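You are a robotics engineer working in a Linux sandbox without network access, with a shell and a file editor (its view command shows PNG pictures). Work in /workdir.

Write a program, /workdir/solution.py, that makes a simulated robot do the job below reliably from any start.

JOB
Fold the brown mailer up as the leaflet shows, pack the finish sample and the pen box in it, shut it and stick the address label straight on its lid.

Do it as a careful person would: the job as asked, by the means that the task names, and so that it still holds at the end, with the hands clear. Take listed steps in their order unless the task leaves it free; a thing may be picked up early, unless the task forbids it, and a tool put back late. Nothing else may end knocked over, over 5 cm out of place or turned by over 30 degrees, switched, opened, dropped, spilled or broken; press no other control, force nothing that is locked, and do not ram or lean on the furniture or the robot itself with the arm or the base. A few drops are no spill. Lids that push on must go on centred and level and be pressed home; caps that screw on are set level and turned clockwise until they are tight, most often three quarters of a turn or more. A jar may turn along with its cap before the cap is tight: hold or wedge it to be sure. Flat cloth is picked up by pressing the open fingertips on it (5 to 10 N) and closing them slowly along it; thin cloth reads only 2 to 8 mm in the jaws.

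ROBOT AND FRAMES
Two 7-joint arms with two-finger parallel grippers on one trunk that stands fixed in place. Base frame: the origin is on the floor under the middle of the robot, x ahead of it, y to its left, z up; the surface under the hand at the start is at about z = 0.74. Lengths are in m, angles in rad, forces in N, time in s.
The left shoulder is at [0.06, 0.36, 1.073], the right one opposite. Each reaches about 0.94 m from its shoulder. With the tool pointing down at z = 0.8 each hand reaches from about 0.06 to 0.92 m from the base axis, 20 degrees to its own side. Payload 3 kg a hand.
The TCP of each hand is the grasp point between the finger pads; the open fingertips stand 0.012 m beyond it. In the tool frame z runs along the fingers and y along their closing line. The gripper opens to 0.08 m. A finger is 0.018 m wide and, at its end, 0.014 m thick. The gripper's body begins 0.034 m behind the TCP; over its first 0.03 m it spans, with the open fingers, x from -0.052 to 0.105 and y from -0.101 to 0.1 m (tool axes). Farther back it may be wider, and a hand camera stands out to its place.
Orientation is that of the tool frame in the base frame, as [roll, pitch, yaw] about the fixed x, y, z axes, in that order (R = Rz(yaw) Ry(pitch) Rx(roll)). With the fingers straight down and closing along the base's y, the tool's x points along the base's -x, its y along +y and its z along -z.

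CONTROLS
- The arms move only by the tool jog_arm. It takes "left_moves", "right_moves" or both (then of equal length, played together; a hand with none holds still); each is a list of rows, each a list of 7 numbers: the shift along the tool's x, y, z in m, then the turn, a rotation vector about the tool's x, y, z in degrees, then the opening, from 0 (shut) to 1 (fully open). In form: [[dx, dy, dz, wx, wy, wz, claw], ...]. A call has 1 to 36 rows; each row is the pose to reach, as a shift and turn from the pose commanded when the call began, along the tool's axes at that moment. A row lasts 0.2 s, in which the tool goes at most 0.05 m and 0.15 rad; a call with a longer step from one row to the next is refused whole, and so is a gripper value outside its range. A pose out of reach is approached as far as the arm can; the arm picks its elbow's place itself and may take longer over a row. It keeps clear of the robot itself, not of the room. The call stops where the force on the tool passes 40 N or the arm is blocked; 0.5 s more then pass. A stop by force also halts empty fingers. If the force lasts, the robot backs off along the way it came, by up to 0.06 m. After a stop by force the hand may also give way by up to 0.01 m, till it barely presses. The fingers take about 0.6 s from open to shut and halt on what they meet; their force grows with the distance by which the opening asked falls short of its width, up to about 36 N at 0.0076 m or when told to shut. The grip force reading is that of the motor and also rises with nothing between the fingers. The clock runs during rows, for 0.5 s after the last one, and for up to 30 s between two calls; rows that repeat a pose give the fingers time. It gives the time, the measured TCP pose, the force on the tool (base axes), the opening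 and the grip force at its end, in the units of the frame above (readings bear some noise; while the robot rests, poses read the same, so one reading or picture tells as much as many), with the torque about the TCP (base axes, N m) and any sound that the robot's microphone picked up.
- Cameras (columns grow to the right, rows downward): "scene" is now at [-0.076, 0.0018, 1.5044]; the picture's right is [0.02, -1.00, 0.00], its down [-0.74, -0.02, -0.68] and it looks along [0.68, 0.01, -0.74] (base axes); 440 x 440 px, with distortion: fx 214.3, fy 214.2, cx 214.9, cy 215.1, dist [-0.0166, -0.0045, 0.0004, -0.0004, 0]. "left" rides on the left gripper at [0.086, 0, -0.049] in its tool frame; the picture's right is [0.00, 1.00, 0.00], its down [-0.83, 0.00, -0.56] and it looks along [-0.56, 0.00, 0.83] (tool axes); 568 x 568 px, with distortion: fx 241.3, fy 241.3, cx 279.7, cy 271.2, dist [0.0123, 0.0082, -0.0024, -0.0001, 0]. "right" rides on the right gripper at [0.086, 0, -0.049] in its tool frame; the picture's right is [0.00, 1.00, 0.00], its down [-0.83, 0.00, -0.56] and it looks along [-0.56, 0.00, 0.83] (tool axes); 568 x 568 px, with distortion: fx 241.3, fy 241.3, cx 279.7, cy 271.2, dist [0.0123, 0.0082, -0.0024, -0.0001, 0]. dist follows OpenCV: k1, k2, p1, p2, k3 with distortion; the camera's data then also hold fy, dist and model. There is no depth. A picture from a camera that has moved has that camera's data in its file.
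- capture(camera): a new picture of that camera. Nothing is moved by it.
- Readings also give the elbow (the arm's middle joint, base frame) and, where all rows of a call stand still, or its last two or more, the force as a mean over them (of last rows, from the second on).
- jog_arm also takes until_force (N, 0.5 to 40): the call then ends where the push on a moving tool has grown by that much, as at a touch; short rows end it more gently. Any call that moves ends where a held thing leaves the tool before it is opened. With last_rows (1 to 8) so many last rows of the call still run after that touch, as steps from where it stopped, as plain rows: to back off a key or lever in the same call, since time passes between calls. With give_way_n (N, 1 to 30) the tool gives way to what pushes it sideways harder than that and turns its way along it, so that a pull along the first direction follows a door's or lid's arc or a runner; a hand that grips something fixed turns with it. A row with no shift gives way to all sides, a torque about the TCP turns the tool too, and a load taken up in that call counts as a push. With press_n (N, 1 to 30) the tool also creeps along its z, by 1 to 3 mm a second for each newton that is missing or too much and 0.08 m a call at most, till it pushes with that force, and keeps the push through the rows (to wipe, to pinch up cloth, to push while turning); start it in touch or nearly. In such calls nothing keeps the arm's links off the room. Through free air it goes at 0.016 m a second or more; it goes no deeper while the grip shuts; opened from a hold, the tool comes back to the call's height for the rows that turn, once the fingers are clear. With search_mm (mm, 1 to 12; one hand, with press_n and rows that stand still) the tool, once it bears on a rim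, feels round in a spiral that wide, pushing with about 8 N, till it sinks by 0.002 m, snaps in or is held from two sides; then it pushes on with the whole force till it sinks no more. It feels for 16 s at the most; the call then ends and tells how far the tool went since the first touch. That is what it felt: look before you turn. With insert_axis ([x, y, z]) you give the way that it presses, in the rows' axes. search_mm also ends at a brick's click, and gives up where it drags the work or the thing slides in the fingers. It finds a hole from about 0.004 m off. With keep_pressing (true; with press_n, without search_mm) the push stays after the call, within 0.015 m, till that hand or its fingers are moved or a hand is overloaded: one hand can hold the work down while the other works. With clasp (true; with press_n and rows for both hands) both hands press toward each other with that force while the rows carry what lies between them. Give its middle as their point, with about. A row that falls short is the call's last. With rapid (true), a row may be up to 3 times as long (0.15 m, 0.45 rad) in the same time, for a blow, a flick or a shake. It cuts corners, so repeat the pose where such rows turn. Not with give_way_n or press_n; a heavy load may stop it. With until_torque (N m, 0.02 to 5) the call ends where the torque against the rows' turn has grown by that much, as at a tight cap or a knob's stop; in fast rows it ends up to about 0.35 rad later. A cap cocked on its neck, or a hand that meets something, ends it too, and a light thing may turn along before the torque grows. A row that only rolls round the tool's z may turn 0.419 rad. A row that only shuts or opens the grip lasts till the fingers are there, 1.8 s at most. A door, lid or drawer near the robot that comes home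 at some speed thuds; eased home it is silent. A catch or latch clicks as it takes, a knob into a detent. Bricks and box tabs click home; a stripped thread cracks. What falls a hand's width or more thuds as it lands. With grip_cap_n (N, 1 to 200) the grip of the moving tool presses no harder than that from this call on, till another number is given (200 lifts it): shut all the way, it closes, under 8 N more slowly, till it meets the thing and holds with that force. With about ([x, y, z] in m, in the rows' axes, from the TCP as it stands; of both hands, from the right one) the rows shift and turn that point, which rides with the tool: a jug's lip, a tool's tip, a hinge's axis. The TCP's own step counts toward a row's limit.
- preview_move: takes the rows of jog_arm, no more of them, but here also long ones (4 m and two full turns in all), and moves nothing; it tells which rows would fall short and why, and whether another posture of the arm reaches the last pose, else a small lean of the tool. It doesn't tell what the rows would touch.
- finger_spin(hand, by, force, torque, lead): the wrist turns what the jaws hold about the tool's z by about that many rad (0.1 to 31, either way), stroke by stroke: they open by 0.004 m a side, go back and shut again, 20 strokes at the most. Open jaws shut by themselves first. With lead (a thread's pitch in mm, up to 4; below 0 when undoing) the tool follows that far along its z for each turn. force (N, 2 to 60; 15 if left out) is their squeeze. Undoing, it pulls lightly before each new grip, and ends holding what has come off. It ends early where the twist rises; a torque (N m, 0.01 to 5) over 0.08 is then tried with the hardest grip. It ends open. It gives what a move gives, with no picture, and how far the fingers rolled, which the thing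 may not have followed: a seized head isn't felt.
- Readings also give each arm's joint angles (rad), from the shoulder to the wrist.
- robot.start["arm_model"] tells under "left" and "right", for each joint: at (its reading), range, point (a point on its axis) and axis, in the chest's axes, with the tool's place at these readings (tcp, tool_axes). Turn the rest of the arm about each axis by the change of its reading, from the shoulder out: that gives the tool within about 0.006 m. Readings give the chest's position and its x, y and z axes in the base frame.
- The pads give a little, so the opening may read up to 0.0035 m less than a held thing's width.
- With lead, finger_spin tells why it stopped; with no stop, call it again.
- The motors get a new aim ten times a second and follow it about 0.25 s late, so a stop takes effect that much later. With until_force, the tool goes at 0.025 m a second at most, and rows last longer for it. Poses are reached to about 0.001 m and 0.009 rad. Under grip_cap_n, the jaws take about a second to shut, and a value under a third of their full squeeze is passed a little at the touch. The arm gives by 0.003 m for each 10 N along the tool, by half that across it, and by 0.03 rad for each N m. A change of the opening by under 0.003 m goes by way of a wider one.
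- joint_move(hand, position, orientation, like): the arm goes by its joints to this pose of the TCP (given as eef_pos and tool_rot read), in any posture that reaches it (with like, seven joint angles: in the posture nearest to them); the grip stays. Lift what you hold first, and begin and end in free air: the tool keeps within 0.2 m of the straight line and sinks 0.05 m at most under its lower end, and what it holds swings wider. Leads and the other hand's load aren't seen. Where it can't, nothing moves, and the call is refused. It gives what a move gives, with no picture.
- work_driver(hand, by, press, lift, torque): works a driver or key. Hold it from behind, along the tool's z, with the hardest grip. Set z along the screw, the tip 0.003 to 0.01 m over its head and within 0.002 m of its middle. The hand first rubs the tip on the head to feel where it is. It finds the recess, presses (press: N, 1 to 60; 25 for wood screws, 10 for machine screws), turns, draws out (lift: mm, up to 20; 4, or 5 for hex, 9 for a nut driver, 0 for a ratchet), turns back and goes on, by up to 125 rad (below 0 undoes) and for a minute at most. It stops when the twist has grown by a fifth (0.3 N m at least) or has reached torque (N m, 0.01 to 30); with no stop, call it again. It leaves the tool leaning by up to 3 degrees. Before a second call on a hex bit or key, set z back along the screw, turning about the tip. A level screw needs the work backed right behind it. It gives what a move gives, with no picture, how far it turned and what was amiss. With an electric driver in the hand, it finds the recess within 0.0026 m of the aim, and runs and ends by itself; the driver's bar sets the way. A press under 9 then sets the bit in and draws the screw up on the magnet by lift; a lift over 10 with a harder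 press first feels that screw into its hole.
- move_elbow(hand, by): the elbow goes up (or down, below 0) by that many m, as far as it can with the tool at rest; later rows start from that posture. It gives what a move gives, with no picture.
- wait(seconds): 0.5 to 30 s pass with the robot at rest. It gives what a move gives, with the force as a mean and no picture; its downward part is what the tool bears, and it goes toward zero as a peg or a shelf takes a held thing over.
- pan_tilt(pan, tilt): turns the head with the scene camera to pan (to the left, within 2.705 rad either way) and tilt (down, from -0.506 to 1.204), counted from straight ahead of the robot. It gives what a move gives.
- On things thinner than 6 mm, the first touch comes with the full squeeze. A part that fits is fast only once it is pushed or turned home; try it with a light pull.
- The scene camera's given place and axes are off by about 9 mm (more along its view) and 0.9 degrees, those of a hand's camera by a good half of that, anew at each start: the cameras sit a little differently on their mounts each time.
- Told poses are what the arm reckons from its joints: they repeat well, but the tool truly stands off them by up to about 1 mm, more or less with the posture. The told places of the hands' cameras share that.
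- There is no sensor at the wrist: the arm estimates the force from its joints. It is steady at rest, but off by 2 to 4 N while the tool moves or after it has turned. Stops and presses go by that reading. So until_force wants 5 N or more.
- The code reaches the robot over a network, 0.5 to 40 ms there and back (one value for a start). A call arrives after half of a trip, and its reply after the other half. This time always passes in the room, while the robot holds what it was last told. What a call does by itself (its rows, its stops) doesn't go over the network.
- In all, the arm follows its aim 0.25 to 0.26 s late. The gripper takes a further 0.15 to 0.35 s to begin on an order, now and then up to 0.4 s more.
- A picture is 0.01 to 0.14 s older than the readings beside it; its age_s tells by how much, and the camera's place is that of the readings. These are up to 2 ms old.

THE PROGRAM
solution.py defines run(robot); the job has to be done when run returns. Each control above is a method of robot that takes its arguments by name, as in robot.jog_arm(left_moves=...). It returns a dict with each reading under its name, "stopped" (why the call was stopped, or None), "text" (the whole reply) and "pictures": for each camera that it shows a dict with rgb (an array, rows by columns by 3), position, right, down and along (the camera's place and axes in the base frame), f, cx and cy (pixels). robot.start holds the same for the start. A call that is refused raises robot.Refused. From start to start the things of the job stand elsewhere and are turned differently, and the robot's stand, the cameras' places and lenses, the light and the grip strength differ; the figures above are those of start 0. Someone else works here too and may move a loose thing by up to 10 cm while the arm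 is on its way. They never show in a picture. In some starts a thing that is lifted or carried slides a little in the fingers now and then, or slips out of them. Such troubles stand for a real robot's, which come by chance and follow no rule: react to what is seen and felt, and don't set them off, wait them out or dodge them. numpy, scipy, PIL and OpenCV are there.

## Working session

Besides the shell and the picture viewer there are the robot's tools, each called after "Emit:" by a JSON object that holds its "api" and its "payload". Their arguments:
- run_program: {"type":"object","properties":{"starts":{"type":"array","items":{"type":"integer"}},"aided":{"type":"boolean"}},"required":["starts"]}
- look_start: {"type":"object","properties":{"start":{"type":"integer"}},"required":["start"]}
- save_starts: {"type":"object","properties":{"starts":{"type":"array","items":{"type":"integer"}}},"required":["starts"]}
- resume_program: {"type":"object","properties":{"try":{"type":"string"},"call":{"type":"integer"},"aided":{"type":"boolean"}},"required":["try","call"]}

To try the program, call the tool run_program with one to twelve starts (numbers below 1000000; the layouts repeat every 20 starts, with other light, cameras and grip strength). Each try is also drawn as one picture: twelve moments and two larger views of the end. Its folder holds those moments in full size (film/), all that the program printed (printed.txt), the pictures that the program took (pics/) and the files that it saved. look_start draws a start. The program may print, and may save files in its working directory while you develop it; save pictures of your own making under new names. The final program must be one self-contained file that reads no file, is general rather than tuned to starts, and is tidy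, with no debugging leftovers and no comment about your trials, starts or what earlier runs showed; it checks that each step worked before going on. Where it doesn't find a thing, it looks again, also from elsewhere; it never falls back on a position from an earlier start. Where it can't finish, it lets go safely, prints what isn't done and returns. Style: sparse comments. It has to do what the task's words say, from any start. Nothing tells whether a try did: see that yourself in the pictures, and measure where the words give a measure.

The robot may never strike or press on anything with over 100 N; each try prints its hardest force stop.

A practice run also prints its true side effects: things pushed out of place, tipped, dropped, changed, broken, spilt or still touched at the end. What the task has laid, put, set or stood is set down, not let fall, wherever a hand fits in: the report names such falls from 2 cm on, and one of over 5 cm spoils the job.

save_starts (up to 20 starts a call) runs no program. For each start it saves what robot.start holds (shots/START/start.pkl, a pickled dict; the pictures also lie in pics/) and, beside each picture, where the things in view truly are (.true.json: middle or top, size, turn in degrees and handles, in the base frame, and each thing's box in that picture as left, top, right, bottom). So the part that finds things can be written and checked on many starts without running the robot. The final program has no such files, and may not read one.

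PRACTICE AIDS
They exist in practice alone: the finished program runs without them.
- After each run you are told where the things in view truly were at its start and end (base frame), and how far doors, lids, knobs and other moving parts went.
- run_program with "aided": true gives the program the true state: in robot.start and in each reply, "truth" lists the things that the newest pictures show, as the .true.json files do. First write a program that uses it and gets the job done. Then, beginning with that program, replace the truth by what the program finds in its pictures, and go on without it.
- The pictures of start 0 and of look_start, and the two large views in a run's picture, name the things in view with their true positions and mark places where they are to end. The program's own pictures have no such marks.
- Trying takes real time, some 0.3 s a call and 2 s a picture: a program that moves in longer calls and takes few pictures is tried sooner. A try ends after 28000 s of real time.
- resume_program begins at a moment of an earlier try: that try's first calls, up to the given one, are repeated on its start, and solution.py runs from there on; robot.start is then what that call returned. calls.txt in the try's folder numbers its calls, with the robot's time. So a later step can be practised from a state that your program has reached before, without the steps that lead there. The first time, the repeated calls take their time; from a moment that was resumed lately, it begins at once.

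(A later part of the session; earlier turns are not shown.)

```bash
cd /workdir && cat dev/close.py dev/label.py dev/vision.py
```

```text
HINGE = np.array([0, 53, 60.7])


def wing_grip(F, side, angle, g=0):
    u, v = 44 * cs(angle)
    return F.pose(HINGE + [side * (72 + u), -v - 2, 58], rot('z', -side * angle) * leaning(side, 10), g)


def wing_pose(F, side, u, v, g, lid=88):
    """The inner finger's pad, u outside the wing's crease and v inside the lid, which stands open by `lid`."""
    R = rot('x', 90 - lid)
    return on_pad(F, HINGE + R.apply([side * (72 + u), -v, 62]), R * from_side(side, 25), g, [0, -1, -1])


def both(pose, F, *rows):
    return {HAND[side]: [pose(F, side, *row) for row in rows] for side in HAND}


def crease_wings(A, F):
    grips = {HAND[side]: wing_grip(F, side, 0, 40) for side in HAND}
    hover(A, {HAND[side]: F.pose([side * 170, -20, 100], plumb(-90), 40) for side in HAND}, 0)
    hover(A, {HAND[side]: grips[HAND[side]].shifted(F.R.apply([side * 80, 0, 50])) for side in HAND}, 0)
    hover(A, grips, 180)
    for h in HANDS:
        A.swivel(h, 0)
    A.go(grips, v=100)
    A.go(both(wing_grip, F, (0,)))
    show(A, 'wings', F, L=2)  #dbg
    for side in HAND:
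        A.go({HAND[side]: [wing_grip(F, side, a) for a in steps(0, 100, 10)]})
        show(A, 'spun', F, **{'LR'[side > 0] + 'LW': 100})  #dbg
        A.go({HAND[side]: [wing_grip(F, side, a) for a in steps(100, 40, 10)]})
        show(A, 'back', F, **{'LR'[side > 0] + 'LW': 48})  #dbg
    A.go(both(wing_grip, F, (40, 30)))
    A.go({h: A.cmd[h].up(40) for h in HANDS}, v=100)
    A.go({HAND[side]: A.cmd[HAND[side]].shifted(F.R.apply([side * 70, 0, 0])) for side in HAND})
    show(A, 'creased', F, LLW=50, RLW=50)  #dbg


def fold_wings(A, F):
    hover(A, {HAND[side]: wing_pose(F, side, 80, 12, 56) for side in HAND}, 0)
    A.go(both(wing_pose, F, (45, 12, 56)))
    show(A, 'beside', F)  #dbg
    A.go(both(wing_pose, F, (32, 12, 56), (18, 22, 56), (0, 26, 56)), v=40)
    show(A, 'square', F, 'right', LLW=90, RLW=90)  #dbg
    A.go(both(wing_pose, F, (-15, 22, 56)), v=40)
    show(A, 'in', F, LLW=122, RLW=122)  #dbg
    A.go(both(wing_pose, F, (-15, 21, 26)), v=20)
    show(A, 'near', F, LLW=122, RLW=122)  #dbg
    A.go(both(wing_pose, F, (-17, 1, 0)), v=15, jump=True)
    A.wait(0.5)
    show(A, 'pinch', F, 'right', LLW=172, RLW=172)  #dbg
    leave_wing(A, F, 1, 88)


def leave_wing(A, F, side, lid):
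    h = HAND[side]
    A.go({h: [wing_pose(F, side, *k, lid) for k in ((-14, 24, 30), (2, 26, 34))]}, v=20)
    A.go({h: wing_pose(F, side, 70, 26, 34, lid)})
    show(A, 'free', F, **{'LR'[side > 0] + 'LW': 95})  #dbg


def on_lid(lid, s):
    """A point (y, z) on the lid's outer face, s from its hinge."""
    return HINGE[1:] + s * cs(180 - lid) + 1.5 * cs(90 - lid)


def on_flap(lid, flap, r):
    return HINGE[1:] + 99.5 * cs(180 - lid) + r * cs(180 - lid + flap) + 1.5 * cs(90 - lid + flap)


def roof(F, lid, flap, r, s):
    """One fingertip on the tuck flap and the other on the lid."""
    front, rear = on_flap(lid, flap, r), on_lid(lid, s)
    y, z = rear - front
    return F.pose([12, *(front + rear) / 2], rot('x', np.degrees(np.arctan2(z, y))) * plumb(0), np.hypot(y, z))


def bend_flap(A, F):
    def pushing(flap):
        return on_pad(F, [12, *on_flap(60, flap, 44) + [14, 0]], plumb(0), 46, [0, -1, 0])
    A.go({'left': [wing_pose(F, -1, -15, 1, 0, lid) for lid in steps(88, 60, 7)]})
    show(A, 'tilted', F, L=32)  #dbg
    hover(A, {'right': pushing(-25).shifted(F.R.apply([130, 0, 0]))}, 235)
    hover(A, {'right': pushing(-25)}, 235)
    A.go({'right': [pushing(a) for a in steps(-40, 50, 15)]}, v=60)
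    show(A, 'f50', F, TF=50)  #dbg
    A.go({'right': roof(F, 60, 112, 36, 60)}, v=40)
    show(A, 'roof', F, 'left', TF=112)  #dbg
    leave_wing(A, F, -1, 60)


def tuck(A, F):
    for k in ((48, 112, 36, 58), (36, 112, 35, 54), (25, 110, 31, 52)):
        A.go({'right': roof(F, *k)}, v=30)
        show(A, k[0], F, L=92 - k[0], TF=k[1])  #dbg
    def pressing(lid, lean, g):
        return on_pad(F, [12, *on_lid(lid, 52)], rot('x', lean) * plumb(0), g, [0, 1, 0])
    A.go({'right': pressing(21, 15, 70)}, v=6, w=8)
    show(A, 'let', F, 'left', L=71, TF=104)  #dbg
    A.go({'right': pressing(8, 0, 70)}, v=20)
    show(A, 'l8', F, L=84, TF=96)  #dbg
    A.move({'right': pressing(0, 0, 70).up(-12)}, v=10, until_force=18)
    show(A, 'home z%.1f' % (A.measured('right').p[2] - 12), F, L=90, TF=90)  #dbg
    A.go({'right': A.cmd['right'].up(60)}, v=60)
    show(A, 'shut', F, 'left', BW=91, L=92, TF=88)  #dbg




LABEL_X = 19


def label_grip(L, y, z, g=0, slope=57, x=16):
    """The right hand at the label's near right corner, its pads sloping up toward the robot."""
    return L.pose([x, y, z], rot('x', 90 - slope) * rot('y', 75) * plumb(180), g)


def fetch_label(A, L):
    L = L.moved(0, 0, 180) if wrap(L.yaw) > 0 else L
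    A.swivel('right', 0)
    hover(A, {'right': label_grip(L, -7, 74, 48, x=85)}, 130)
    A.go({'right': label_grip(L, -7, 74, 48, x=85)}, v=100)
    A.go({'right': label_grip(L, -7, 74, 48)}, v=50)
    lab(A, 'open', L)  #dbg
    A.go({'right': label_grip(L, -17, 86, 16)}, v=12)
    lab(A, 'near', L)  #dbg
    A.go({'right': label_grip(L, -19, 88)}, jump=True)
    A.wait(0.7)
    lab(A, 'shut', L)  #dbg
    A.go({'right': [label_grip(L, 1, 128), label_grip(L, 1, 150)]}, v=30)
    lab(A, 'off', L)  #dbg


def thumb(L, x, y, z):
    return L.pose([x, y, z], leaning(-1, 20), 0, (8.8, 0, 12))


def stick_label(A, F):
    L = F.moved(LABEL_X, 2)
    A.go({'right': label_grip(L, 5, 150)}, v=150)
    hover(A, {'left': thumb(L, -70, 32, 90)}, 120)
    A.go({'right': label_grip(L, 5, 122), 'left': thumb(L, -70, 32, 90)}, v=60)
    lab(A, 'above', F, 'right left')  #dbg
    A.go({'right': label_grip(L, -12, 92, slope=68)}, v=20)
    lab(A, 'laid', F, 'right left')  #dbg
    A.go({'left': thumb(L, -17, 32, 70)}, v=100)
    A.move({'left': thumb(L, -17, 32, 52)}, v=10, until_force=8)
    A.go({'left': A.cmd['left'].up(-2)})
    lab(A, 'held', F)  #dbg
    A.go({'right': label_grip(L, -11, 92, 14, 68)})
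    lab(A, 'opened', F)  #dbg
    A.go({'right': label_grip(L, -40, 86, 14, 68)}, v=15)
    lab(A, 'pull', F)  #dbg
    A.go({'right': label_grip(L, -60, 110, 14, 68, 150)})
    lab(A, 'away', F, 'right left')  #dbg
    A.go({'left': thumb(L, -17, 32, 120)}, v=40)
    lab(A, 'free', F, 'right left')  #dbg


def rect(x0, x1, y0, y1):
    return [(x0, y0), (x1, y0), (x1, y1), (x0, y1)]


def whole(half):
    return half + [(-x, y) for x, y in half[::-1]]


def prism(outline, low, high):
    return np.array([[(x, y, z) for x, y in outline] for z in (low, high)], float)


# The blank, x to the right and y toward the lid: each panel's parent, a point of its crease, and its outline.
EAR = [(80, 54), (123, 54), (127, 57), (127, 93), (102, 107.5), (80, 109)]
WING = [(72, 114), (79, 114.5), (92.5, 121.3), (105, 132.4), (115, 145.4), (122, 158), (122, 186.6), (72, 204.5)]
PANELS = {
    'base': (None, None, rect(-83.2, 83.2, -51.5, 51.5)),
    'front': ('base', (0, -51.5), whole([(80, -51.5), (80, -110), (11, -110), (9, -104), (4, -100)])),
    'back': ('base', (0, 51.5), rect(-80, 80, 51.5, 110.7)),
    'lid': ('back', (0, 110.7), rect(-72, 72, 110.7, 210.2)),
    'flap': ('lid', (0, 210.2), whole([(67.5, 210.2), (67.5, 244), (62, 257), (49, 263.4)])),
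    **{name + SIDE[side]: (parent.format(SIDE[side]), (side * crease, 0), [(side * x, y) for x, y in outline])
       for side in SIDE for name, parent, crease, outline in (
           ('front ear', 'front', 80, [(x, -y) for x, y in EAR]),
           ('back ear', 'back', 80, EAR),
           ('wing', 'lid', 72, WING),
           ('outer', 'base', 83.2, rect(83.2, 142.3, -53, 53)),
           ('ridge', 'outer{}', 142.3, rect(142.3, 149.1, -49, 49)),
           ('inner', 'ridge{}', 149.1, [(149.1, -49), (206, -46), (206, 46), (149.1, 49)]))}}


def mailer(folds):
    """The panels as prisms, their creases bent by the given angles."""
    places, prisms = {None: (np.eye(3), np.zeros(3))}, []
    for name, (parent, crease, outline) in PANELS.items():
        R, t = places[parent]
        if folds.get(name):
            pivot, axis = np.array([*crease, 1.5]), np.sign([crease[1], -crease[0], 0])
            bend = Rot.from_rotvec(axis * folds[name], degrees=True).as_matrix()
            R, t = R @ bend, t + R @ (pivot - bend @ pivot)
        places[name] = R, t
        prisms.append(prism(outline, 0, 3) @ R.T + t)
    return prisms


class View:
    """A picture with its camera.

    `mount` corrects the camera: shift, turn, focal length (%) and how far colours bleed (pixels); `grey` its colour cast.
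    """

    def __init__(self, picture, mount, grey, hands=()):
        self.picture, self.mount, self.hands = picture, mount, hands
        self.eye = np.array(picture['position']) * 1000 - [0, 0, TABLE]
        self.axes = Rot.from_matrix([picture[k] for k in ('right', 'down', 'along')]).as_matrix()
        self.K = np.array([[picture['f'], 0, picture['cx']], [0, picture.get('fy', picture['f']), picture['cy']], [0, 0, 1]])
        rgb = cv2.undistort(np.asarray(picture['rgb'], np.float32), self.K, np.array(picture.get('dist', np.zeros(5)), float))
        self.valid = cv2.erode(np.uint8(rgb.max(2) > 0), np.ones((5, 5), np.uint8), borderValue=0)
        self.rgb = cv2.GaussianBlur(rgb, (0, 0), 0.6) / np.float32(grey)
        red, green, blue = cv2.split(self.rgb)
        warmth = (red - blue) / (red + blue + 12)
        self.card, self.paper = np.clip((warmth - 0.08) / 0.2, 0, 1), np.clip(warmth / 0.04, 0, 2)
        self.teal = np.clip(((green - red) / (green + red + 12) - 0.02) / 0.1, 0, 1)
        self.light = cv2.morphologyEx(3 * np.log(red + 12), cv2.MORPH_CLOSE, np.ones((5, 5), np.uint8))

    def project(self, points):
        """Pixels, and the mm that a pixel spans there."""
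        q = ((points - self.eye) @ self.axes.T - self.mount[:3]) @ Rot.from_rotvec(self.mount[3:6], degrees=True).as_matrix().T
        depth = np.maximum(q[..., 2] * (1 - self.mount[6] / 100), 5)
        return q[..., :2] / depth[..., None] * np.diag(self.K)[:2] + self.K[:2, 2], depth / self.K[0, 0]

    def paint(self, solids, zoom=1):
        mask = np.zeros(np.multiply(self.card.shape, zoom), np.uint8)
        for solid in solids:
            pixels, scale = self.project(solid.reshape(-1, 3))
            if scale.max() > 0.05:
                corners = np.round(((np.clip(pixels, -9999, 9999) + 0.5) * zoom - 0.5) * 8).astype(np.int32)
                cv2.fillConvexPoly(mask, cv2.convexHull(corners), 1, shift=3)
        return mask

    def clear(self):
        return cv2.erode(self.valid * (1 - self.paint(self.hands)), np.ones((7, 7), np.uint8))

    def at(self, image, points):
        """The image's values at these points; nan where they are out of view or behind a hand."""
        pixels = self.project(points)[0]
        values = probe(image, pixels)
        values[probe(self.clear(), pixels) == 0] = np.nan
        return values

    def edges(self, image, prisms, reach):
        """Pairs points of the prisms' silhouette with where `image` falls off, within `reach` mm of them.

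        Returns the points (as weights of the corners), their outward normals and the pixels found (nan for none).
        """
        corners, weights, tangents = np.concatenate([p.reshape(-1, 3) for p in prisms]), [], []
        unit, first = np.eye(len(corners)), 0
        for n in (p.shape[1] for p in prisms):
            for i in range(n):
                for a, b in np.add([(i, (i + 1) % n), (n + i, n + (i + 1) % n), (i, n + i)], first):
                    length = np.linalg.norm(corners[b] - corners[a])
                    for s in np.arange(3, length - 2.9, 4):
                        tangents.append((unit[b] - unit[a]) / length)
                        weights.append(unit[a] + s * tangents[-1])
            first += 2 * n
        weights, tangents = np.array(weights + weights), np.concatenate([tangents, np.negative(tangents)])
        pixels, scale = self.project(weights @ corners)
        normals = (self.project((weights + tangents) @ corners)[0] - pixels)[:, ::-1] * [1, -1]
        stretch = np.linalg.norm(normals, axis=1) + 1e-9
        normals /= stretch[:, None]
        solid = probe(self.paint(prisms, 3), (pixels[:, None] + normals[:, None] * np.c_[[-2, 0.6, 2, 4]] + 0.5) * 3 - 0.5)
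        keep = (solid == [1, 0, 0, 0]).all(1) & (scale > 0.15) & (stretch * scale > 0.35)
        keep &= probe(self.clear(), pixels[:, None])[:, 0] > 0
        weights, pixels, normals, scale = weights[keep], pixels[keep], normals[keep], scale[keep]
        if not keep.any():
            return weights, normals, pixels
        span, offsets = np.clip(reach / scale, 2.5, 40)[:, None], np.arange(-44, 44.1, 0.5)
        profile = probe(image, pixels[:, None] + normals[:, None] * offsets[:, None], cv2.BORDER_REPLICATE)
        fall = np.pad(profile[:, :-8] - profile[:, 8:], ((0, 0), (4, 4)))
        best = (fall * np.clip(1 - (offsets / span / 1.3) ** 2, 0, 1)).argmax(1)
        slope = np.clip(-np.gradient(profile, axis=1), 1e-6, None) ** 2 * (np.abs(offsets - offsets[best, None]) < 3.1)
        shift = (slope * offsets).sum(1) / slope.sum(1)
        shift[(fall[np.arange(len(best)), best] < 0.35) | (np.abs(shift) > span[:, 0])] = np.nan
        return weights, normals, pixels + normals * shift[:, None]


def probe(image, pixels, border=cv2.BORDER_CONSTANT):
    return cv2.remap(image, np.clip(pixels, -9999, 9999).astype(np.float32), None, cv2.INTER_LINEAR, borderMode=border)


def fit(scene, colour, guess, spread, reaches=(16, 10, 6, 4, 3)):
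    """Adjusts x till the prisms in scene(x), a list of (view, prisms), lie on the edges of that colour.

    Returns x, its uncertainty, and the share of the visible silhouette that was found.
    """
    def misses(x):
        out = []
        for (view, prisms), (weights, normals, found) in zip(scene(x), pairs):
            if len(weights):
                pixels, scale = view.project(weights @ np.concatenate([p.reshape(-1, 3) for p in prisms]))
                out.append((((pixels - found) * normals).sum(1) + view.mount[7]) * scale / np.hypot(0.7, 0.4 * scale))
        return np.concatenate(out + [[np.nan]])

    guess, spread = np.array(guess, float), np.array(spread, float)
    x = guess.copy()
    for reach in reaches:
        pairs = [view.edges(getattr(view, colour), prisms, reach) for view, prisms in scene(x)]
        miss = misses(x)
        seen = np.isfinite(miss)
        J = np.array([(misses(x + 0.05 * e) - miss)[seen] / 0.05 for e in np.eye(len(x))]).T
        step = np.zeros(len(x))
        for width in np.linspace(reach / 2, max(1.0, reach / 5), 6):
            weight = 0.1 / (1 + ((miss[seen] + J @ step) / width) ** 2)
            doubt = np.linalg.inv(J.T * weight @ J + np.diag(spread ** -2.0))
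            step = -doubt @ (J.T * weight @ miss[seen] + (x - guess) / spread ** 2)
        x += step
    return x, np.sqrt(np.diag(doubt)), np.mean(np.abs(misses(x)) < 2.2)


def grid(x0, x1, y0, y1, z, step=3):
    return np.mgrid[x0:x1:step, y0:y1:step, z:z + 1][..., 0].transpose(1, 2, 0).astype(float)


def search(view, places, layers):
    """Where on a grid of places, and how turned, each layer's outlines stand out best in its image; and how much."""
    size = int(max(np.linalg.norm(o, axis=1).max() for _, outlines in layers for o in outlines) / 3) + 6
    plans = [view.at(image, places) for image, _ in layers]
    known, plans, best = np.float32(np.isfinite(plans[0])), np.nan_to_num(plans), (0.0, None)

    def mean(plan, mask):
        total, share = (cv2.filter2D(image, -1, mask / mask.sum(), borderType=cv2.BORDER_CONSTANT) for image in (plan, known))
        return total / np.where(share > 0.4, share, np.nan)

    for yaw in range(-180, 180, 6):
        match = np.inf
        for plan, (_, outlines) in zip(plans, layers):
            inside = np.zeros((2 * size + 1, 2 * size + 1), np.float32)
            for outline in outlines:
                corners = (np.array(outline) @ [cs(yaw), cs(yaw + 90)] / 3 + size)[:, ::-1]
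                cv2.fillPoly(inside, [np.round(corners * 8).astype(np.int32)], 1, shift=3)
            around = cv2.dilate(inside, cv2.getStructuringElement(cv2.MORPH_ELLIPSE, (7, 7))) - inside
            contrast = np.clip(np.nan_to_num(mean(plan, inside) - mean(plan, around)), 1e-3, None)
            match = 1 / (1 / match + 1 / (len(layers) * contrast))
        if match.max() > best[0]:
            best = match.max(), Frame(*places.reshape(-1, 3)[match.argmax(), :2], yaw)
    return best


BLANK = [outline for _, _, outline in PANELS.values()]
SAMPLE = rect(-45, 45, -27, 27)
PEN_BODY, PEN_BAND = rect(-38, 55, -13, 13), rect(-54, -39, -12, 12)
LABEL = rect(-30, 30, -40, 40)


def spot(view, name, places):
    return search(view, places, {
        'mailer': [(view.card, BLANK)],
        'finish sample': [(view.teal, [SAMPLE])],
        'pen box': [(view.light, [PEN_BODY]), (view.teal, [PEN_BAND])],
        'address label': [(view.light / 4, [LABEL])]}[name])


def table_edge(views):
    """How far ahead the light table top begins."""
    places = grid(165, 460, -250, 350, 0, 1)[:, ::5]
    plans = np.hstack([view.at(view.light, places) for view in views])
    rise = np.clip(np.nan_to_num(plans[6:] - plans[:-6]), -2, 2).sum(1)
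    if rise.max() < 30:
        raise Failed("the table's edge was not found")
    near = np.abs(np.arange(len(rise)) - rise.argmax()) < 6
    return np.average(places[3:-3, 0, 0], weights=rise ** 2 * near)
```

```bash
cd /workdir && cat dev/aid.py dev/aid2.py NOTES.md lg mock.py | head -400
```

```text
VERB=0; JOINTS=0; FINE=[]
KNOWN={}
def things(A):
    KNOWN.update({t['name']:t for t in A.r.get('truth',[])}); return KNOWN
def tframe(A,name='brown mailer'):
    m=things(A)[name]; yaw=m['yaw']; T={t['name']:t for t in A.r['truth']}
    if name=='brown mailer' and all(abs(t.get('now',0))<1 for n,t in T.items() if 'front' not in n) and 'brown mailer tuck flap' in T:
        d=np.array(T['brown mailer tuck flap']['pivot'])-m['centre']; yaw=np.degrees(np.arctan2(d[1],d[0]))-90
    return Frame(m['centre'][0]*1000,m['centre'][1]*1000,yaw)
def short(n): return ''.join(w[0] for w in n.split()[2:]).upper()
def show(A,tag,F=None,cam=None,only=None,**ang):
    if cam:
        for c in cam.split(): A.look(c)
    T={t['name']:t for t in A.r.get('truth',[])}
    s=f"{tag} t={A.r['time']:.0f}"
    if 'brown mailer' in T:
        m=T['brown mailer']; F_=F or BASE
        s+=" M(%.0f %.0f %.0f) %.0f/%s"%(*F_.local(np.array(m['centre'])*1000-[0,0,TABLE]),wrap(m['yaw']-F_.yaw),m['tilt'])
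    now={short(n):round(t['now']) for n,t in sorted(T.items()) if 'now' in t}
    s+=' '+' '.join(f"{n}={a}" for n,a in now.items() if (abs(a-LAST.get(n,0))>1 or n in ang) and n not in FINE)
    s+=''.join(' %s?'%n for n in ang if n not in now)
    if FINE: s+=' ['+' '.join('%.1f'%t['now'] for k in FINE for n,t in T.items() if short(n)==k)+']'
    LAST.update({n:a for n,a in now.items() if abs(a-LAST.get(n,0))>1 or n in ang})
    for h in HANDS:
        f=(F or BASE).R.inv().apply(A.force(h))
        s+=' %s(%.0f %.0f %.0f|%.1f)'%(h[0],*f,A.r[h+'_finger_gap']*1000)
        if F is not None and VERB:
            m=A.measured(h); e=(*F.R.inv().apply(m.p-A.cmd[h].p),np.degrees((m.R*A.cmd[h].R.inv()).magnitude()))
            if np.abs(e).max()>1.5: s+='e(%.0f %.0f %.0f/%.0f)'%e
    for h in HANDS:
        q=A.r[h+'_joint angles']
        if abs(q[5])<0.15: s+=' SING'+h[0]+str([round(x,1) for x in q]).replace(' ','')
    if JOINTS: s+=' q'+' '.join(str([round(q,1) for q in A.r[h+'_joint angles']]).replace(' ','') for h in HANDS)
    extra=[l for l in A.r['text'].split('\n') if 'sound' in l.lower() or 'click' in l.lower() or 'heard' in l.lower()]
    print(s.replace('-0 ','0 ').replace('-0)','0)').replace('-0|','0|'),*extra)
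LAST={}
def run(robot):
    try: trial(robot)
    except Failed as e:
        print('FAILED',str(e)[:60])
        for c in('scene','left','right'): robot.capture(camera=c)
import json
LOG={}; RESUME={}
class Arms(Arms):
    def __init__(s,robot):
        super().__init__(robot); k='%.1f'%robot.start['time']
        if RESUME and robot.start['time']>0:
            k=min(RESUME,key=lambda t:abs(float(t)-robot.start['time'])); s.cmd={h:Pose(v[:3],Rot.from_rotvec(v[3:6]),v[6]) for h,v in RESUME[k].items()}; LOG[k]=RESUME[k]
    def note(s): LOG['%.2f'%s.r['time']]={h:np.r_[P.p,P.R.as_rotvec(),P.g].round(5).tolist() for h,P in s.cmd.items()}
    def move(s,*a,**k):
        w=super().move(*a,**k); s.note(); return w
    def wait(s,t): super().wait(t); s.note()
    def swivel(s,*a,**k): super().swivel(*a,**k); s.note()
def run(robot):
    try: trial(robot)
    except Failed as e:
        print('FAILED',str(e)[:70])
        for c in('scene','left','right'): robot.capture(camera=c)
    finally: json.dump(LOG,open('cmd.json','w'))
def lab(A,tag,F,cam='right'):
    if 'truth' not in A.r: return show(A,tag,None if F.o[1]<-150 else F)
    for c in cam.split(): A.look(c)
    for t in A.r['truth']:
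        if t['name']=='address label': print(tag,'t=%.1f'%A.r['time'],'label (%.1f %.1f %.1f)'%tuple(F.local(np.array(t['centre'])*1000-[0,0,TABLE])),'yaw %.0f'%wrap(t['yaw']-F.yaw),{k:v for k,v in t.items() if k not in('name','centre','yaw','box')},*[' %s(%.0f %.0f %.0f|%.1f)'%(h[0],*F.R.inv().apply(A.force(h)),A.r[h+'_finger_gap']*1000) for h in HANDS])


import pickle,base64,zlib
def tnow(A):
    return {t['name'][13:]:t['now'] for t in A.r.get('truth',[]) if 'now' in t}
TN={'front':'front wall','back':'back wall','lid':'lid','flap':'tuck flap',**{a+' '+s:s+' '+b for s in HANDS for a,b in(('front ear','front ear'),('back ear','back ear'),('wing','lid wing'),('outer','outer wall'),('ridge','wall top'),('inner','inner wall'))}}
DUMP=1; ND=[0]
def dump(A,kind,views,**k):
    if DUMP: ND[0]+=1; pickle.dump(dict(kind=kind,t=A.r['time'],views=[(v.picture,v.mount,v.grey_,v.hands) for v in views],truth=dict(FRESH),**k),open('d%02d.pkl'%ND[0],'wb'))
FRESH={}
def ft(F): return (*F.o[:2],F.yaw)
def verify(A,name,I,view,txt):
    t=FRESH.get(name); dump(A,name,[view],I=I and ft(I))
    if I: print(name[:3],txt,'(%.0f %.0f %.0f)'%ft(I) if I else None,'err %.1f %.1f %.1f'%(*(I.o[:2]-np.array(t['centre'][:2])*1000),wrap(I.yaw-t['yaw'],180)) if t and I else '')
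class View(View):
    def __init__(s,p,m,g,h=()): s.grey_=g; super().__init__(p,m,g,h)
class Cell(Cell):
    def move(s,*a,**k): FRESH.clear(); return super().move(*a,**k)
    def see(s,c):
        v=super().see(c); FRESH.update({t['name']:t for t in s.r.get('truth',[])}); return v
    def match(s,views,F,*a,**k):
        r=super().match(views,F,*a,**k); dump(s,'mailer',views,F=ft(F),folds=dict(s.folds)); G=r[1]
        o='loc#%d t=%.0f %.2f d(%.1f %.1f %.1f)'%(ND[0],s.r['time'],r[0],*F.local(G.o)[:2],G.yaw-F.yaw); t=FRESH.get('brown mailer')
        if t: o+=' err(%.1f %.1f %.1f)'%(*-G.local(np.array(t['centre'])*1000)[:2],wrap(G.yaw-t['yaw']))
        for n,a in r[2].items():
            t=FRESH.get('brown mailer '+TN[n],{}).get('now')
            if abs(a-s.folds[n])>7 or t is not None and abs(t-a)>7: o+=' %s=%.0f'%(short('b m '+TN[n]),a)+('/%.0f'%t if t is not None else '')
        print(o); return r
STATE=None; STAGES=(0,99)
def enc(v): return ('F',*ft(v)) if isinstance(v,Frame) else ('P',v.p,v.R.as_rotvec(),v.g) if isinstance(v,Pose) else {k:enc(x) for k,x in v.items()} if isinstance(v,dict) else v
def dec(v): return {k:dec(x) for k,x in v.items()} if isinstance(v,dict) else v if not isinstance(v,tuple) else Frame(*v[1:]) if v[0]=='F' else Pose(v[1],Rot.from_rotvec(v[2]),v[3])
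def trial(robot):
    global VERB; VERB=1; A=Cell(robot)
    if STATE: A.__dict__.update(dec(pickle.loads(zlib.decompress(base64.b64decode(STATE)))))
    for i,step in enumerate([s for _,ss in JOB for s in ss]+[None]):
        if i<STAGES[0]: continue
        open('state%d.txt'%i,'w').write(base64.b64encode(zlib.compress(pickle.dumps(enc({k:v for k,v in A.__dict__.items() if k not in('robot','r')})))).decode())
        print('== s%d t=%.1f'%(i,A.r['time']))
        if i>STAGES[1] or not step: break
        step(A)
def run(robot):
    try: trial(robot)
    except Failed as e:
        print('FAILED',str(e)[:90])
        for c in('scene','left','right'): robot.capture(camera=c)
import builtins,sys
def print(*a,**k):
    if 'robot_link' not in sys.argv[0] and 'solution' not in sys.argv[0]: return builtins.print(*a,**k)
    with open('log.txt','a') as f: builtins.print(*a,**k,file=f)
    if str(a[0])[:4] in('FAIL','Not ','Done'): builtins.print(*a,**k)
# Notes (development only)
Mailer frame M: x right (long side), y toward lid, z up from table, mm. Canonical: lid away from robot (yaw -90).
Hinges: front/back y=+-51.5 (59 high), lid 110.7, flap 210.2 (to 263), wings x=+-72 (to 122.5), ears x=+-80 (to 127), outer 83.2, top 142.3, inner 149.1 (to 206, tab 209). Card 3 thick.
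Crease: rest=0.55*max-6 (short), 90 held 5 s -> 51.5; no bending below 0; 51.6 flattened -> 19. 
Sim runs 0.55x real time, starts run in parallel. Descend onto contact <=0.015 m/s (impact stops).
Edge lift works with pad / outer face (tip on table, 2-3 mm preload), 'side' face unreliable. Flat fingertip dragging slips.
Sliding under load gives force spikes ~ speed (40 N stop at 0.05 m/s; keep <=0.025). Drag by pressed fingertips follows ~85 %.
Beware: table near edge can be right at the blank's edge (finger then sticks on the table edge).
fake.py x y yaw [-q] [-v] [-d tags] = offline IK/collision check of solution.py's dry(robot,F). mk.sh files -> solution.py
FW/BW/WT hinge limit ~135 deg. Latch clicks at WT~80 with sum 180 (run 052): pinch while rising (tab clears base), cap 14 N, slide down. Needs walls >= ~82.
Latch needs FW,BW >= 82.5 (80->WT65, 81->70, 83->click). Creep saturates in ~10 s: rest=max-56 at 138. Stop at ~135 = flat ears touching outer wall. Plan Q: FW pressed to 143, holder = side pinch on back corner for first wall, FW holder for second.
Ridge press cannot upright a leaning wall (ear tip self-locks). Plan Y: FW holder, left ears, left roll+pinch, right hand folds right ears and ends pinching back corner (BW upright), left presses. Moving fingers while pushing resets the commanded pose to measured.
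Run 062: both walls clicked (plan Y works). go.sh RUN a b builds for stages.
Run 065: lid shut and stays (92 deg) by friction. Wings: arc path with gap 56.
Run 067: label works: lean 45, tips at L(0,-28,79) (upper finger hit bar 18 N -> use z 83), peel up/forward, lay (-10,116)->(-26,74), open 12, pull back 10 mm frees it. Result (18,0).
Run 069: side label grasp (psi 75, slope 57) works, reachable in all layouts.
#!/bin/bash
# lg RUN_startN [first [last]] : log of those stages
f=$(find /workdir/runs/$1 -name log.txt); awk -v a=${2:-0} -v b=${3:-99} '/^== s/{s=substr($2,2)+0} s>=a&&s<=b' $f | cut -c1-${W:-170}
```

```bash
cd /workdir && cat fake.py mock.py kin.py
```

```text
"""offline kinematic check: python fake.py EDGE label_x label_y label_yaw [-s a b] [-q] [-v] [-d tags]"""
import sys
from kin import *
G={}; exec(open('solution.py').read(),G); Pose=G['Pose']; HANDS=G['HANDS']; Frame=G['Frame']
class MF:
    def __init__(s,F,z=0): s.R=F.R; s.o=F.o/1000+[0,0,.74+z/1000]; s.yaw=F.yaw
class Fake:
    class Refused(Exception): pass
    def __init__(s,q=None):
        s.q={h:(ARM[h].at.copy() if q is None else np.array(q[h])) for h in HANDS}; s.P={}; s.t=0; s.rows=[]; s.ang={}; s.extra={}; s.shots=[]; s.F=None
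        for h in HANDS:
            t,R,_,_=ARM[h].fk(s.q[h]); s.P[h]=Pose(t,Rot.from_matrix(R),0.08)
        s.start={**S,**s.read()}
    def read(s):
        r={'stopped':None,'time':s.t,'text':'','pictures':{c:None for c in('left','right','scene')}}
        for h in HANDS: r.update({h+'_eef_pos':s.P[h].p,h+'_tool_rot':s.P[h].R.as_euler('xyz'),h+'_finger_gap':max(s.P[h].g,0.003),h+'_ft_force':[0,0,0],h+'_joint angles':s.q[h]})
        return r
    def jog_arm(s,**k):
        M={h:k[h+'_moves'] for h in HANDS if h+'_moves' in k}; P0=dict(s.P)
        for i in range(len(next(iter(M.values())))):
            err={}
            for h,m in M.items():
                r=m[i]; P=Pose(P0[h].p+P0[h].R.apply(r[:3]),P0[h].R*Rot.from_rotvec(r[3:6],degrees=True),r[6]*.08)
                s.q[h],err[h]=ARM[h].ik(P.p,P.R.as_matrix(),s.q[h]); s.P[h]=P
            s.rows.append((dict(s.P),dict(s.q),err)); s.t+=0.2
        s.t+=0.5; return s.read()
    def joint_move(s,hand,position,orientation,like=None):
        h=hand; R=Rot.from_euler('xyz',orientation); q0=s.q[h]; q,e=ARM[h].ik(np.array(position),R.as_matrix(),q0 if like is None else np.array(like),it=100)
        for t in np.linspace(0,1,8):
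            s.q[h]=q0+t*(q-q0); p,Q,_,_=ARM[h].fk(s.q[h]); s.P[h]=Pose(p,Rot.from_matrix(Q),s.P[h].g); s.rows.append((dict(s.P,jm=1),dict(s.q),{h:e}))
        s.t+=2; return s.read()
    def wait(s,seconds): s.t+=seconds; return s.read()
    def capture(s,camera): return s.read()
def chainof(n): return [] if n is None else [n]+chainof(PAN[n][0])
def show(A,tag,F=None,cam=None,**ang):
    s=A.robot; moved={n for n,a in ang.items() if a!=s.ang.get(n,0)}; s.ang.update(ang); W={}; lim={}
    if F is not None and s.F is not None and F is not s.F or 'Z' in moved: moved.add('B')
    s.F=F=F if F and F.o[1]>-150 else s.F or A.F
    for i,(P,q,err) in enumerate(s.rows):
        T=scene(MF(F,s.ang.get('Z',0)),s.ang,{h:P[h] for h in HANDS},q,s.extra)
        for (a,b),d in gaps(T,0.018).items():
            if b in PAN and ('-p' not in sys.argv or d>5) or b=='table' and (d>4 or 'tip' in a): continue
            if 'tip' in a and b in PAN and (d>-2.0 or b in moved or b=='B' or not any(s.ang.get(n,0) for n in chainof(b))): continue
            if b in PAN and i<len(s.rows)-1 and moved&set(chainof(b)): continue
            if d<W.get((a,b),(99,))[0]: W[a,b]=(d,i)
        for h in err:
            m=np.minimum(q[h]-ARM[h].rng[:,0],ARM[h].rng[:,1]-q[h]); j=m.argmin()
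            if err[h]>1e-3: lim[h]='%s UNREACH j%d %.3f@%d'%(h,j+1,err[h],i)
            elif m[j]<0.08 and h not in lim: lim[h]='%s near j%d'%(h,j+1)
            if abs(q[h][5])<0.12 and 'jm' not in P: lim[h+'s']='%s SING'%h
    if W or lim or '-v' in sys.argv: print(f's{STAGE} {tag} n={len(s.rows)}',*lim.values(),*[f'{a}/{b}={d:.0f}@{i}' for (a,b),(d,i) in sorted(W.items(),key=lambda k:k[1])[:3]],*([str(s.q[h].round(1).tolist()).replace(' ','') for h in HANDS] if '-q' in sys.argv else []))
    if s.rows: s.shots.append((str(tag),T,F))
    s.rows=[]
G['show']=G['lab']=show; G['touch_down']=lambda A,h,d:34 if h=='right' else 23; G['fork']=lambda A,h:A.grip(h,0); G['need']=lambda *a:None
edge,lx,ly,lyaw=map(float,sys.argv[1:5]); R=Fake(); A=G['Cell'](R); A.edge=edge; A.F=Frame(edge+70,80,-90); L=Frame(lx,ly,lyaw)
A.places={'address label':L,'finish sample':Frame(590,450,180),'pen box':Frame(610,450,270)}
R.extra={'feeder':(*L.point([0,43,0])[:2]/1000,lyaw),'leaflet':(edge/1000+.525,0,-90)}
A.locate=lambda *a,**k:A.F; A.see=lambda c:None; G['inspect']=lambda A,v,n,p:(A.places[n],G['TOPS'][n][-1]); G['holds']=lambda *a:True
exec(open('mock.py').read())
a,b=map(int,sys.argv[sys.argv.index('-s')+1:][:2]) if '-s' in sys.argv else (2,99)
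for STAGE,step in enumerate([s for _,ss in G['JOB'] for s in ss]):
    if a<=STAGE<=b: step(A); show(A,'end')
print('total',round(R.t))
if '-d' in sys.argv:
    want=sys.argv[sys.argv.index('-d')+1].split(','); ims=[]
    for tag,T,F in R.shots:
        if tag in want:
            c=F.point([0,0,70])/1000+[0,0,.74]; im=np.vstack([draw(T,c,F.yaw-90,15,800,360),draw(T,c,F.yaw,10,800,360),draw(T,c,F.yaw-90,88,800,360)]); cv2.putText(im,tag,(3,14),0,0.5,(0,0,0)); ims.append(im)
    cv2.imwrite('pics/a.png',np.hstack(ims)[...,::-1])
import pickle,numpy as np,mujoco,cv2
from scipy.spatial.transform import Rotation as Rot
from scipy.spatial import ConvexHull
from scipy.optimize import nnls
S=pickle.load(open('/workdir/shots/0/start.pkl','rb')); AM=S['arm_model']; CH=np.array([0,0,1.073])
def rv(a,t):
    K=np.array([[0,-a[2],a[1]],[a[2],0,-a[0]],[-a[1],a[0],0]]); return np.eye(3)+np.sin(t)*K+(1-np.cos(t))*K@K
class Arm:
    def __init__(s,h):
        m=AM[h]; s.h=h; s.at=np.array(m['at']); s.rng=np.array(m['range']); s.pt=np.array(m['point'])+CH
        s.ax=np.array(m['axis']); s.ax/=np.linalg.norm(s.ax,axis=1)[:,None]; s.tcp=np.array(m['tcp'])+CH; s.R=Rot.from_matrix(np.array(m['tool_axes']).T).as_matrix()
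    def fk(s,q):
        R=np.eye(3);t=np.zeros(3);P=[];A=[]
        for i in range(7):
            P.append(R@s.pt[i]+t);A.append(R@s.ax[i]); Q=rv(s.ax[i],q[i]-s.at[i]); t=t+R@(s.pt[i]-Q@s.pt[i]); R=R@Q
        return R@s.tcp+t,R@s.R,np.array(P),np.array(A)
    def ik(s,p,R,q,it=25,null=0.03):
        q=q.copy(); mid=s.rng.mean(1); half=(s.rng[:,1]-s.rng[:,0])/2
        for k in range(it):
            t,Q,P,A=s.fk(q); e=np.r_[p-t,0.3*Rot.from_matrix(R@Q.T).as_rotvec()]
            if k>2 and np.linalg.norm(e)<1e-4: break
            J=np.vstack([np.cross(A,t-P).T,0.3*A.T]); w=np.ones(7)
            for _ in range(2):
                Jw=J*w; Ji=Jw.T@np.linalg.inv(Jw@Jw.T+1e-4*np.eye(6)); d=Ji@e
                if k<2: d+=w*((np.eye(7)-Ji@Jw)@(-null*3*((q-mid)/half)**5))
                w=((q+d>=s.rng[:,0])&(q+d<=s.rng[:,1]))*w
            q=np.clip(q+d*min(1,0.3/max(abs(d).max(),1e-9)),*s.rng.T)
        return q,np.linalg.norm(e)
ARM={h:Arm(h) for h in('left','right')}
def box(x,y,z): return np.array([[a,b,c] for a in x for b in y for c in z],float)
def cyl(r,z,n=12): return np.array([[r*np.cos(a),r*np.sin(a),c] for a in np.arange(n)*2*np.pi/n for c in z])
cam=box((-12,12),(-12,12),(-22,2))@np.array([[-.83,0,-.56],[0,1,0],[-.56,0,.83]])+[83,0,-51]
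HAND={'body':np.vstack([box((-17,17),(-92,92),[-34]),box((-20,20),(-101,101),[-46]),box((-26,26),(-101,101),[-85]),box((-31,31),(-40,40),[-90]),box((-22,22),(-97,97),[-108])]),
 'sbox':box((-52,-29),(-16,16),(-85,-41)),'cam':cam,'stalk':np.vstack([box([28],(-5,5),(-98,-86)),box([82],(-5,5),(-78,-66))]),
 'l7':cyl(44,(-100,-160)),'pilot':box((-22,22),(-90,90),(-145,-108)),'l6':cyl(50,(-155,-262))}
FING={'tip':box((-8.8,8.8),(0,13.8),(-6,12)),'fin':np.vstack([box((-9,9),(8,14),[-6]),box((-10.5,10.5),(10,26),(-24,-35))])}
def mir(p): return [(-x,y) for x,y in p]
ear=[(80,54),(123,54),(127,57),(127,93),(102,107.5),(80,109)]
wing=[(72,114),(79,114.5),(92,122),(104,133),(114,146),(122.5,158),(122.5,187),(72,205)]
def rc(a,b,c,d): return [(a,c),(b,c),(b,d),(a,d)]
PAN={'B':(None,rc(-83,83,-51.5,51.5),None,None),'FW':('B',rc(-80,80,-110,-51.5),(0,-51.5),(-1,0)),'BW':('B',rc(-80,80,51.5,110.7),(0,51.5),(1,0)),
 'L':('BW',rc(-72,72,110.7,210.2),(0,110.7),(1,0)),'TF':('L',[(-68,210.2),(68,210.2),(68,244),(62,257),(49,263),(-49,263),(-62,257),(-68,244)],(0,210.2),(1,0))}
for n,s in(('R',1),('L',-1)):
    f=(lambda p:p) if s>0 else mir
    PAN[n+'LW']=('L',f(wing),(72*s,0),(0,-s)); PAN[n+'BE']=('BW',f(ear),(80*s,0),(0,-s)); PAN[n+'FE']=('FW',f([(x,-y) for x,y in ear]),(80*s,0),(0,-s))
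    PAN[n+'OW']=('B',f(rc(83.2,142.3,-53,53)),(83.2*s,0),(0,-s)); PAN[n+'WT']=(n+'OW',f(rc(142.3,149.1,-49,49)),(142.3*s,0),(0,-s))
    PAN[n+'IW']=(n+'WT',f([(149.1,-49),(206,-46),(206,46),(149.1,49)]),(149.1*s,0),(0,-s))
def panels(ang):
    T={}
    for n,(par,poly,pv,ax) in PAN.items():
        if par is None: T[n]=(np.eye(3),np.zeros(3)); continue
        R,t=T[par]; Q=rv([*ax,0],np.radians(ang.get(n,0))); p=np.array([*pv,1.5])/1000; T[n]=(R@Q,t+R@(p-Q@p))
    return T
V={n:np.array([[x,y,z] for x,y in v[1] for z in(0,3)])/1000 for n,v in PAN.items()}
def sph(r): return np.vstack([cyl(r,[0],8),cyl(r*.7,[-.7*r,.7*r],8),[[0,0,r],[0,0,-r]]])
for h in 'lr':
    for n,v in HAND.items(): V[h+'.'+n]=v/1000
    for n,v in FING.items(): V[h+'.'+n+'+']=v/1000; V[h+'.'+n+'-']=v*[1,-1,1]/1000
    V[h+'.j6']=cyl(50,(-45,125))/1000; V[h+'.fore']=np.vstack([sph(60)+[0,0,60],sph(60)+[0,0,380]])/1000
V['table']=box((0.0,1.0),(-.7,.7),(.70,.74)); V['feeder']=box((-.06,.06),(-.059,.059),(0,.075))
V['leaflet']=np.vstack([box((-.21,.21),(-.096,.096),[0]),box((-.21,.21),[0.0],[.265])])
xml='<mujoco><asset>'+''.join(f'<mesh name="{n}" vertex="{" ".join(map(str,v.ravel()))}"/>' for n,v in V.items())+'</asset><worldbody>'+''.join(f'<body name="{n}" mocap="true"><geom name="{n}" type="mesh" mesh="{n}"/></body>' for n in V)+'</worldbody></mujoco>'
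M=mujoco.MjModel.from_xml_string(xml); D=mujoco.MjData(M); ID={n:i for i,n in enumerate(V)}
HULL={n:ConvexHull(v) for n,v in V.items()}
def scene(F,ang,hands,q=None,extra={}):
    T={'table':(np.eye(3),np.zeros(3))}; FR=F.R.as_matrix()
    for n,(R,t) in panels(ang).items(): T[n]=(FR@R,FR@t+F.o)
    for n,(x,y,yaw) in extra.items(): T[n]=(rv([0,0,1],np.radians(yaw)),np.array([x,y,.74]))
    for h,P in hands.items():
        R=P.R.as_matrix()
        for n in HAND: T[h[0]+'.'+n]=(R,P.p)
        for n in FING:
            T[h[0]+'.'+n+'+']=(R,P.p+R[:,1]*P.g/2); T[h[0]+'.'+n+'-']=(R,P.p-R[:,1]*P.g/2)
        if q and h in q:
            _,_,J,A=ARM[h].fk(q[h])
            al=lambda z:Rot.align_vectors([z],[[0,0,1]])[0].as_matrix()
            T[h[0]+'.j6']=(al(A[5]),J[5]); T[h[0]+'.fore']=(al(J[3]-J[5]),J[5])
    return T
def gaps(T,lim=0.012):
    for n,(R,t) in T.items():
        D.mocap_pos[ID[n]]=t; mujoco.mju_mat2Quat(D.mocap_quat[ID[n]],np.ascontiguousarray(R).ravel())
    mujoco.mj_kinematics(M,D); out={}
    for a in T:
        if a[1:2]!='.': continue
        for b in T:
            if b[:2]==a[:2] or (a[0]=='r' and b[:2]=='l.'): continue
            L=lim*(2.5 if b[1:2]=='.' else 1); i,j=ID[a],ID[b]
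            if np.linalg.norm(D.geom_xpos[i]-D.geom_xpos[j])>M.geom_rbound[i]+M.geom_rbound[j]+L: continue
            d=mujoco.mj_geomDistance(M,D,i,j,L,None)
            if abs(d)<1e-7:
                X=V[a]@T[a][0].T+T[a][1]; Y=V[b]@T[b][0].T+T[b][1]; c=X.mean(0); X=X-c; Y=Y-c
                d=nnls(np.vstack([np.c_[X.T,-Y.T],30*np.r_[np.ones(len(X)),np.zeros(len(Y))],30*np.r_[np.zeros(len(X)),np.ones(len(Y))]]),[0,0,0,30,30])[1]
            if d<L-1e-6: out[a,b]=d*1000
    return out
def draw(T,c,az,el,scale=1000,size=400):
    d=-np.array([np.cos(np.radians(az))*np.cos(np.radians(el)),np.sin(np.radians(az))*np.cos(np.radians(el)),np.sin(np.radians(el))])
    r=np.array([-np.sin(np.radians(az)),np.cos(np.radians(az)),0]); B=np.array([r,np.cross(d,r),d])
    im=np.full((size,size,3),255,np.uint8); Z=np.full((size,size),1e9); Y,X=np.mgrid[:size,:size]
    for n,(R,t) in T.items():
        col=np.array({'l.':(120,160,255),'r.':(130,220,130),'ta':(200,200,200),'fe':(70,70,90),'le':(240,240,220)}.get(n[:2],(230,170,90)))
        P=(V[n]@R.T+t-c)@B.T*scale+[size/2,size/2,0]
        for f,e in zip(HULL[n].simplices,HULL[n].equations):
            N=B@R@e[:3]
            if N[2]>-1e-3: continue
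            lo=np.clip(P[f,:2].min(0).astype(int)-1,0,size); hi=np.clip(P[f,:2].max(0).astype(int)+2,0,size)
            if (hi<=lo).any(): continue
            sl=np.s_[lo[1]:hi[1],lo[0]:hi[0]]; m=np.zeros((hi-lo)[::-1],np.uint8); cv2.fillConvexPoly(m,np.round((P[f,:2]-lo)*16).astype(np.int32),1,8,4)
            z=np.clip(P[f[0],2]-(N[0]*(X[sl]-P[f[0],0])+N[1]*(Y[sl]-P[f[0],1]))/N[2],P[f,2].min(),P[f,2].max()); k=(m>0)&(z<Z[sl])
            Z[sl][k]=z[k]; im[sl][k]=col*(0.62+0.38*N@[-.4,-.6,-.69])
    return im
```

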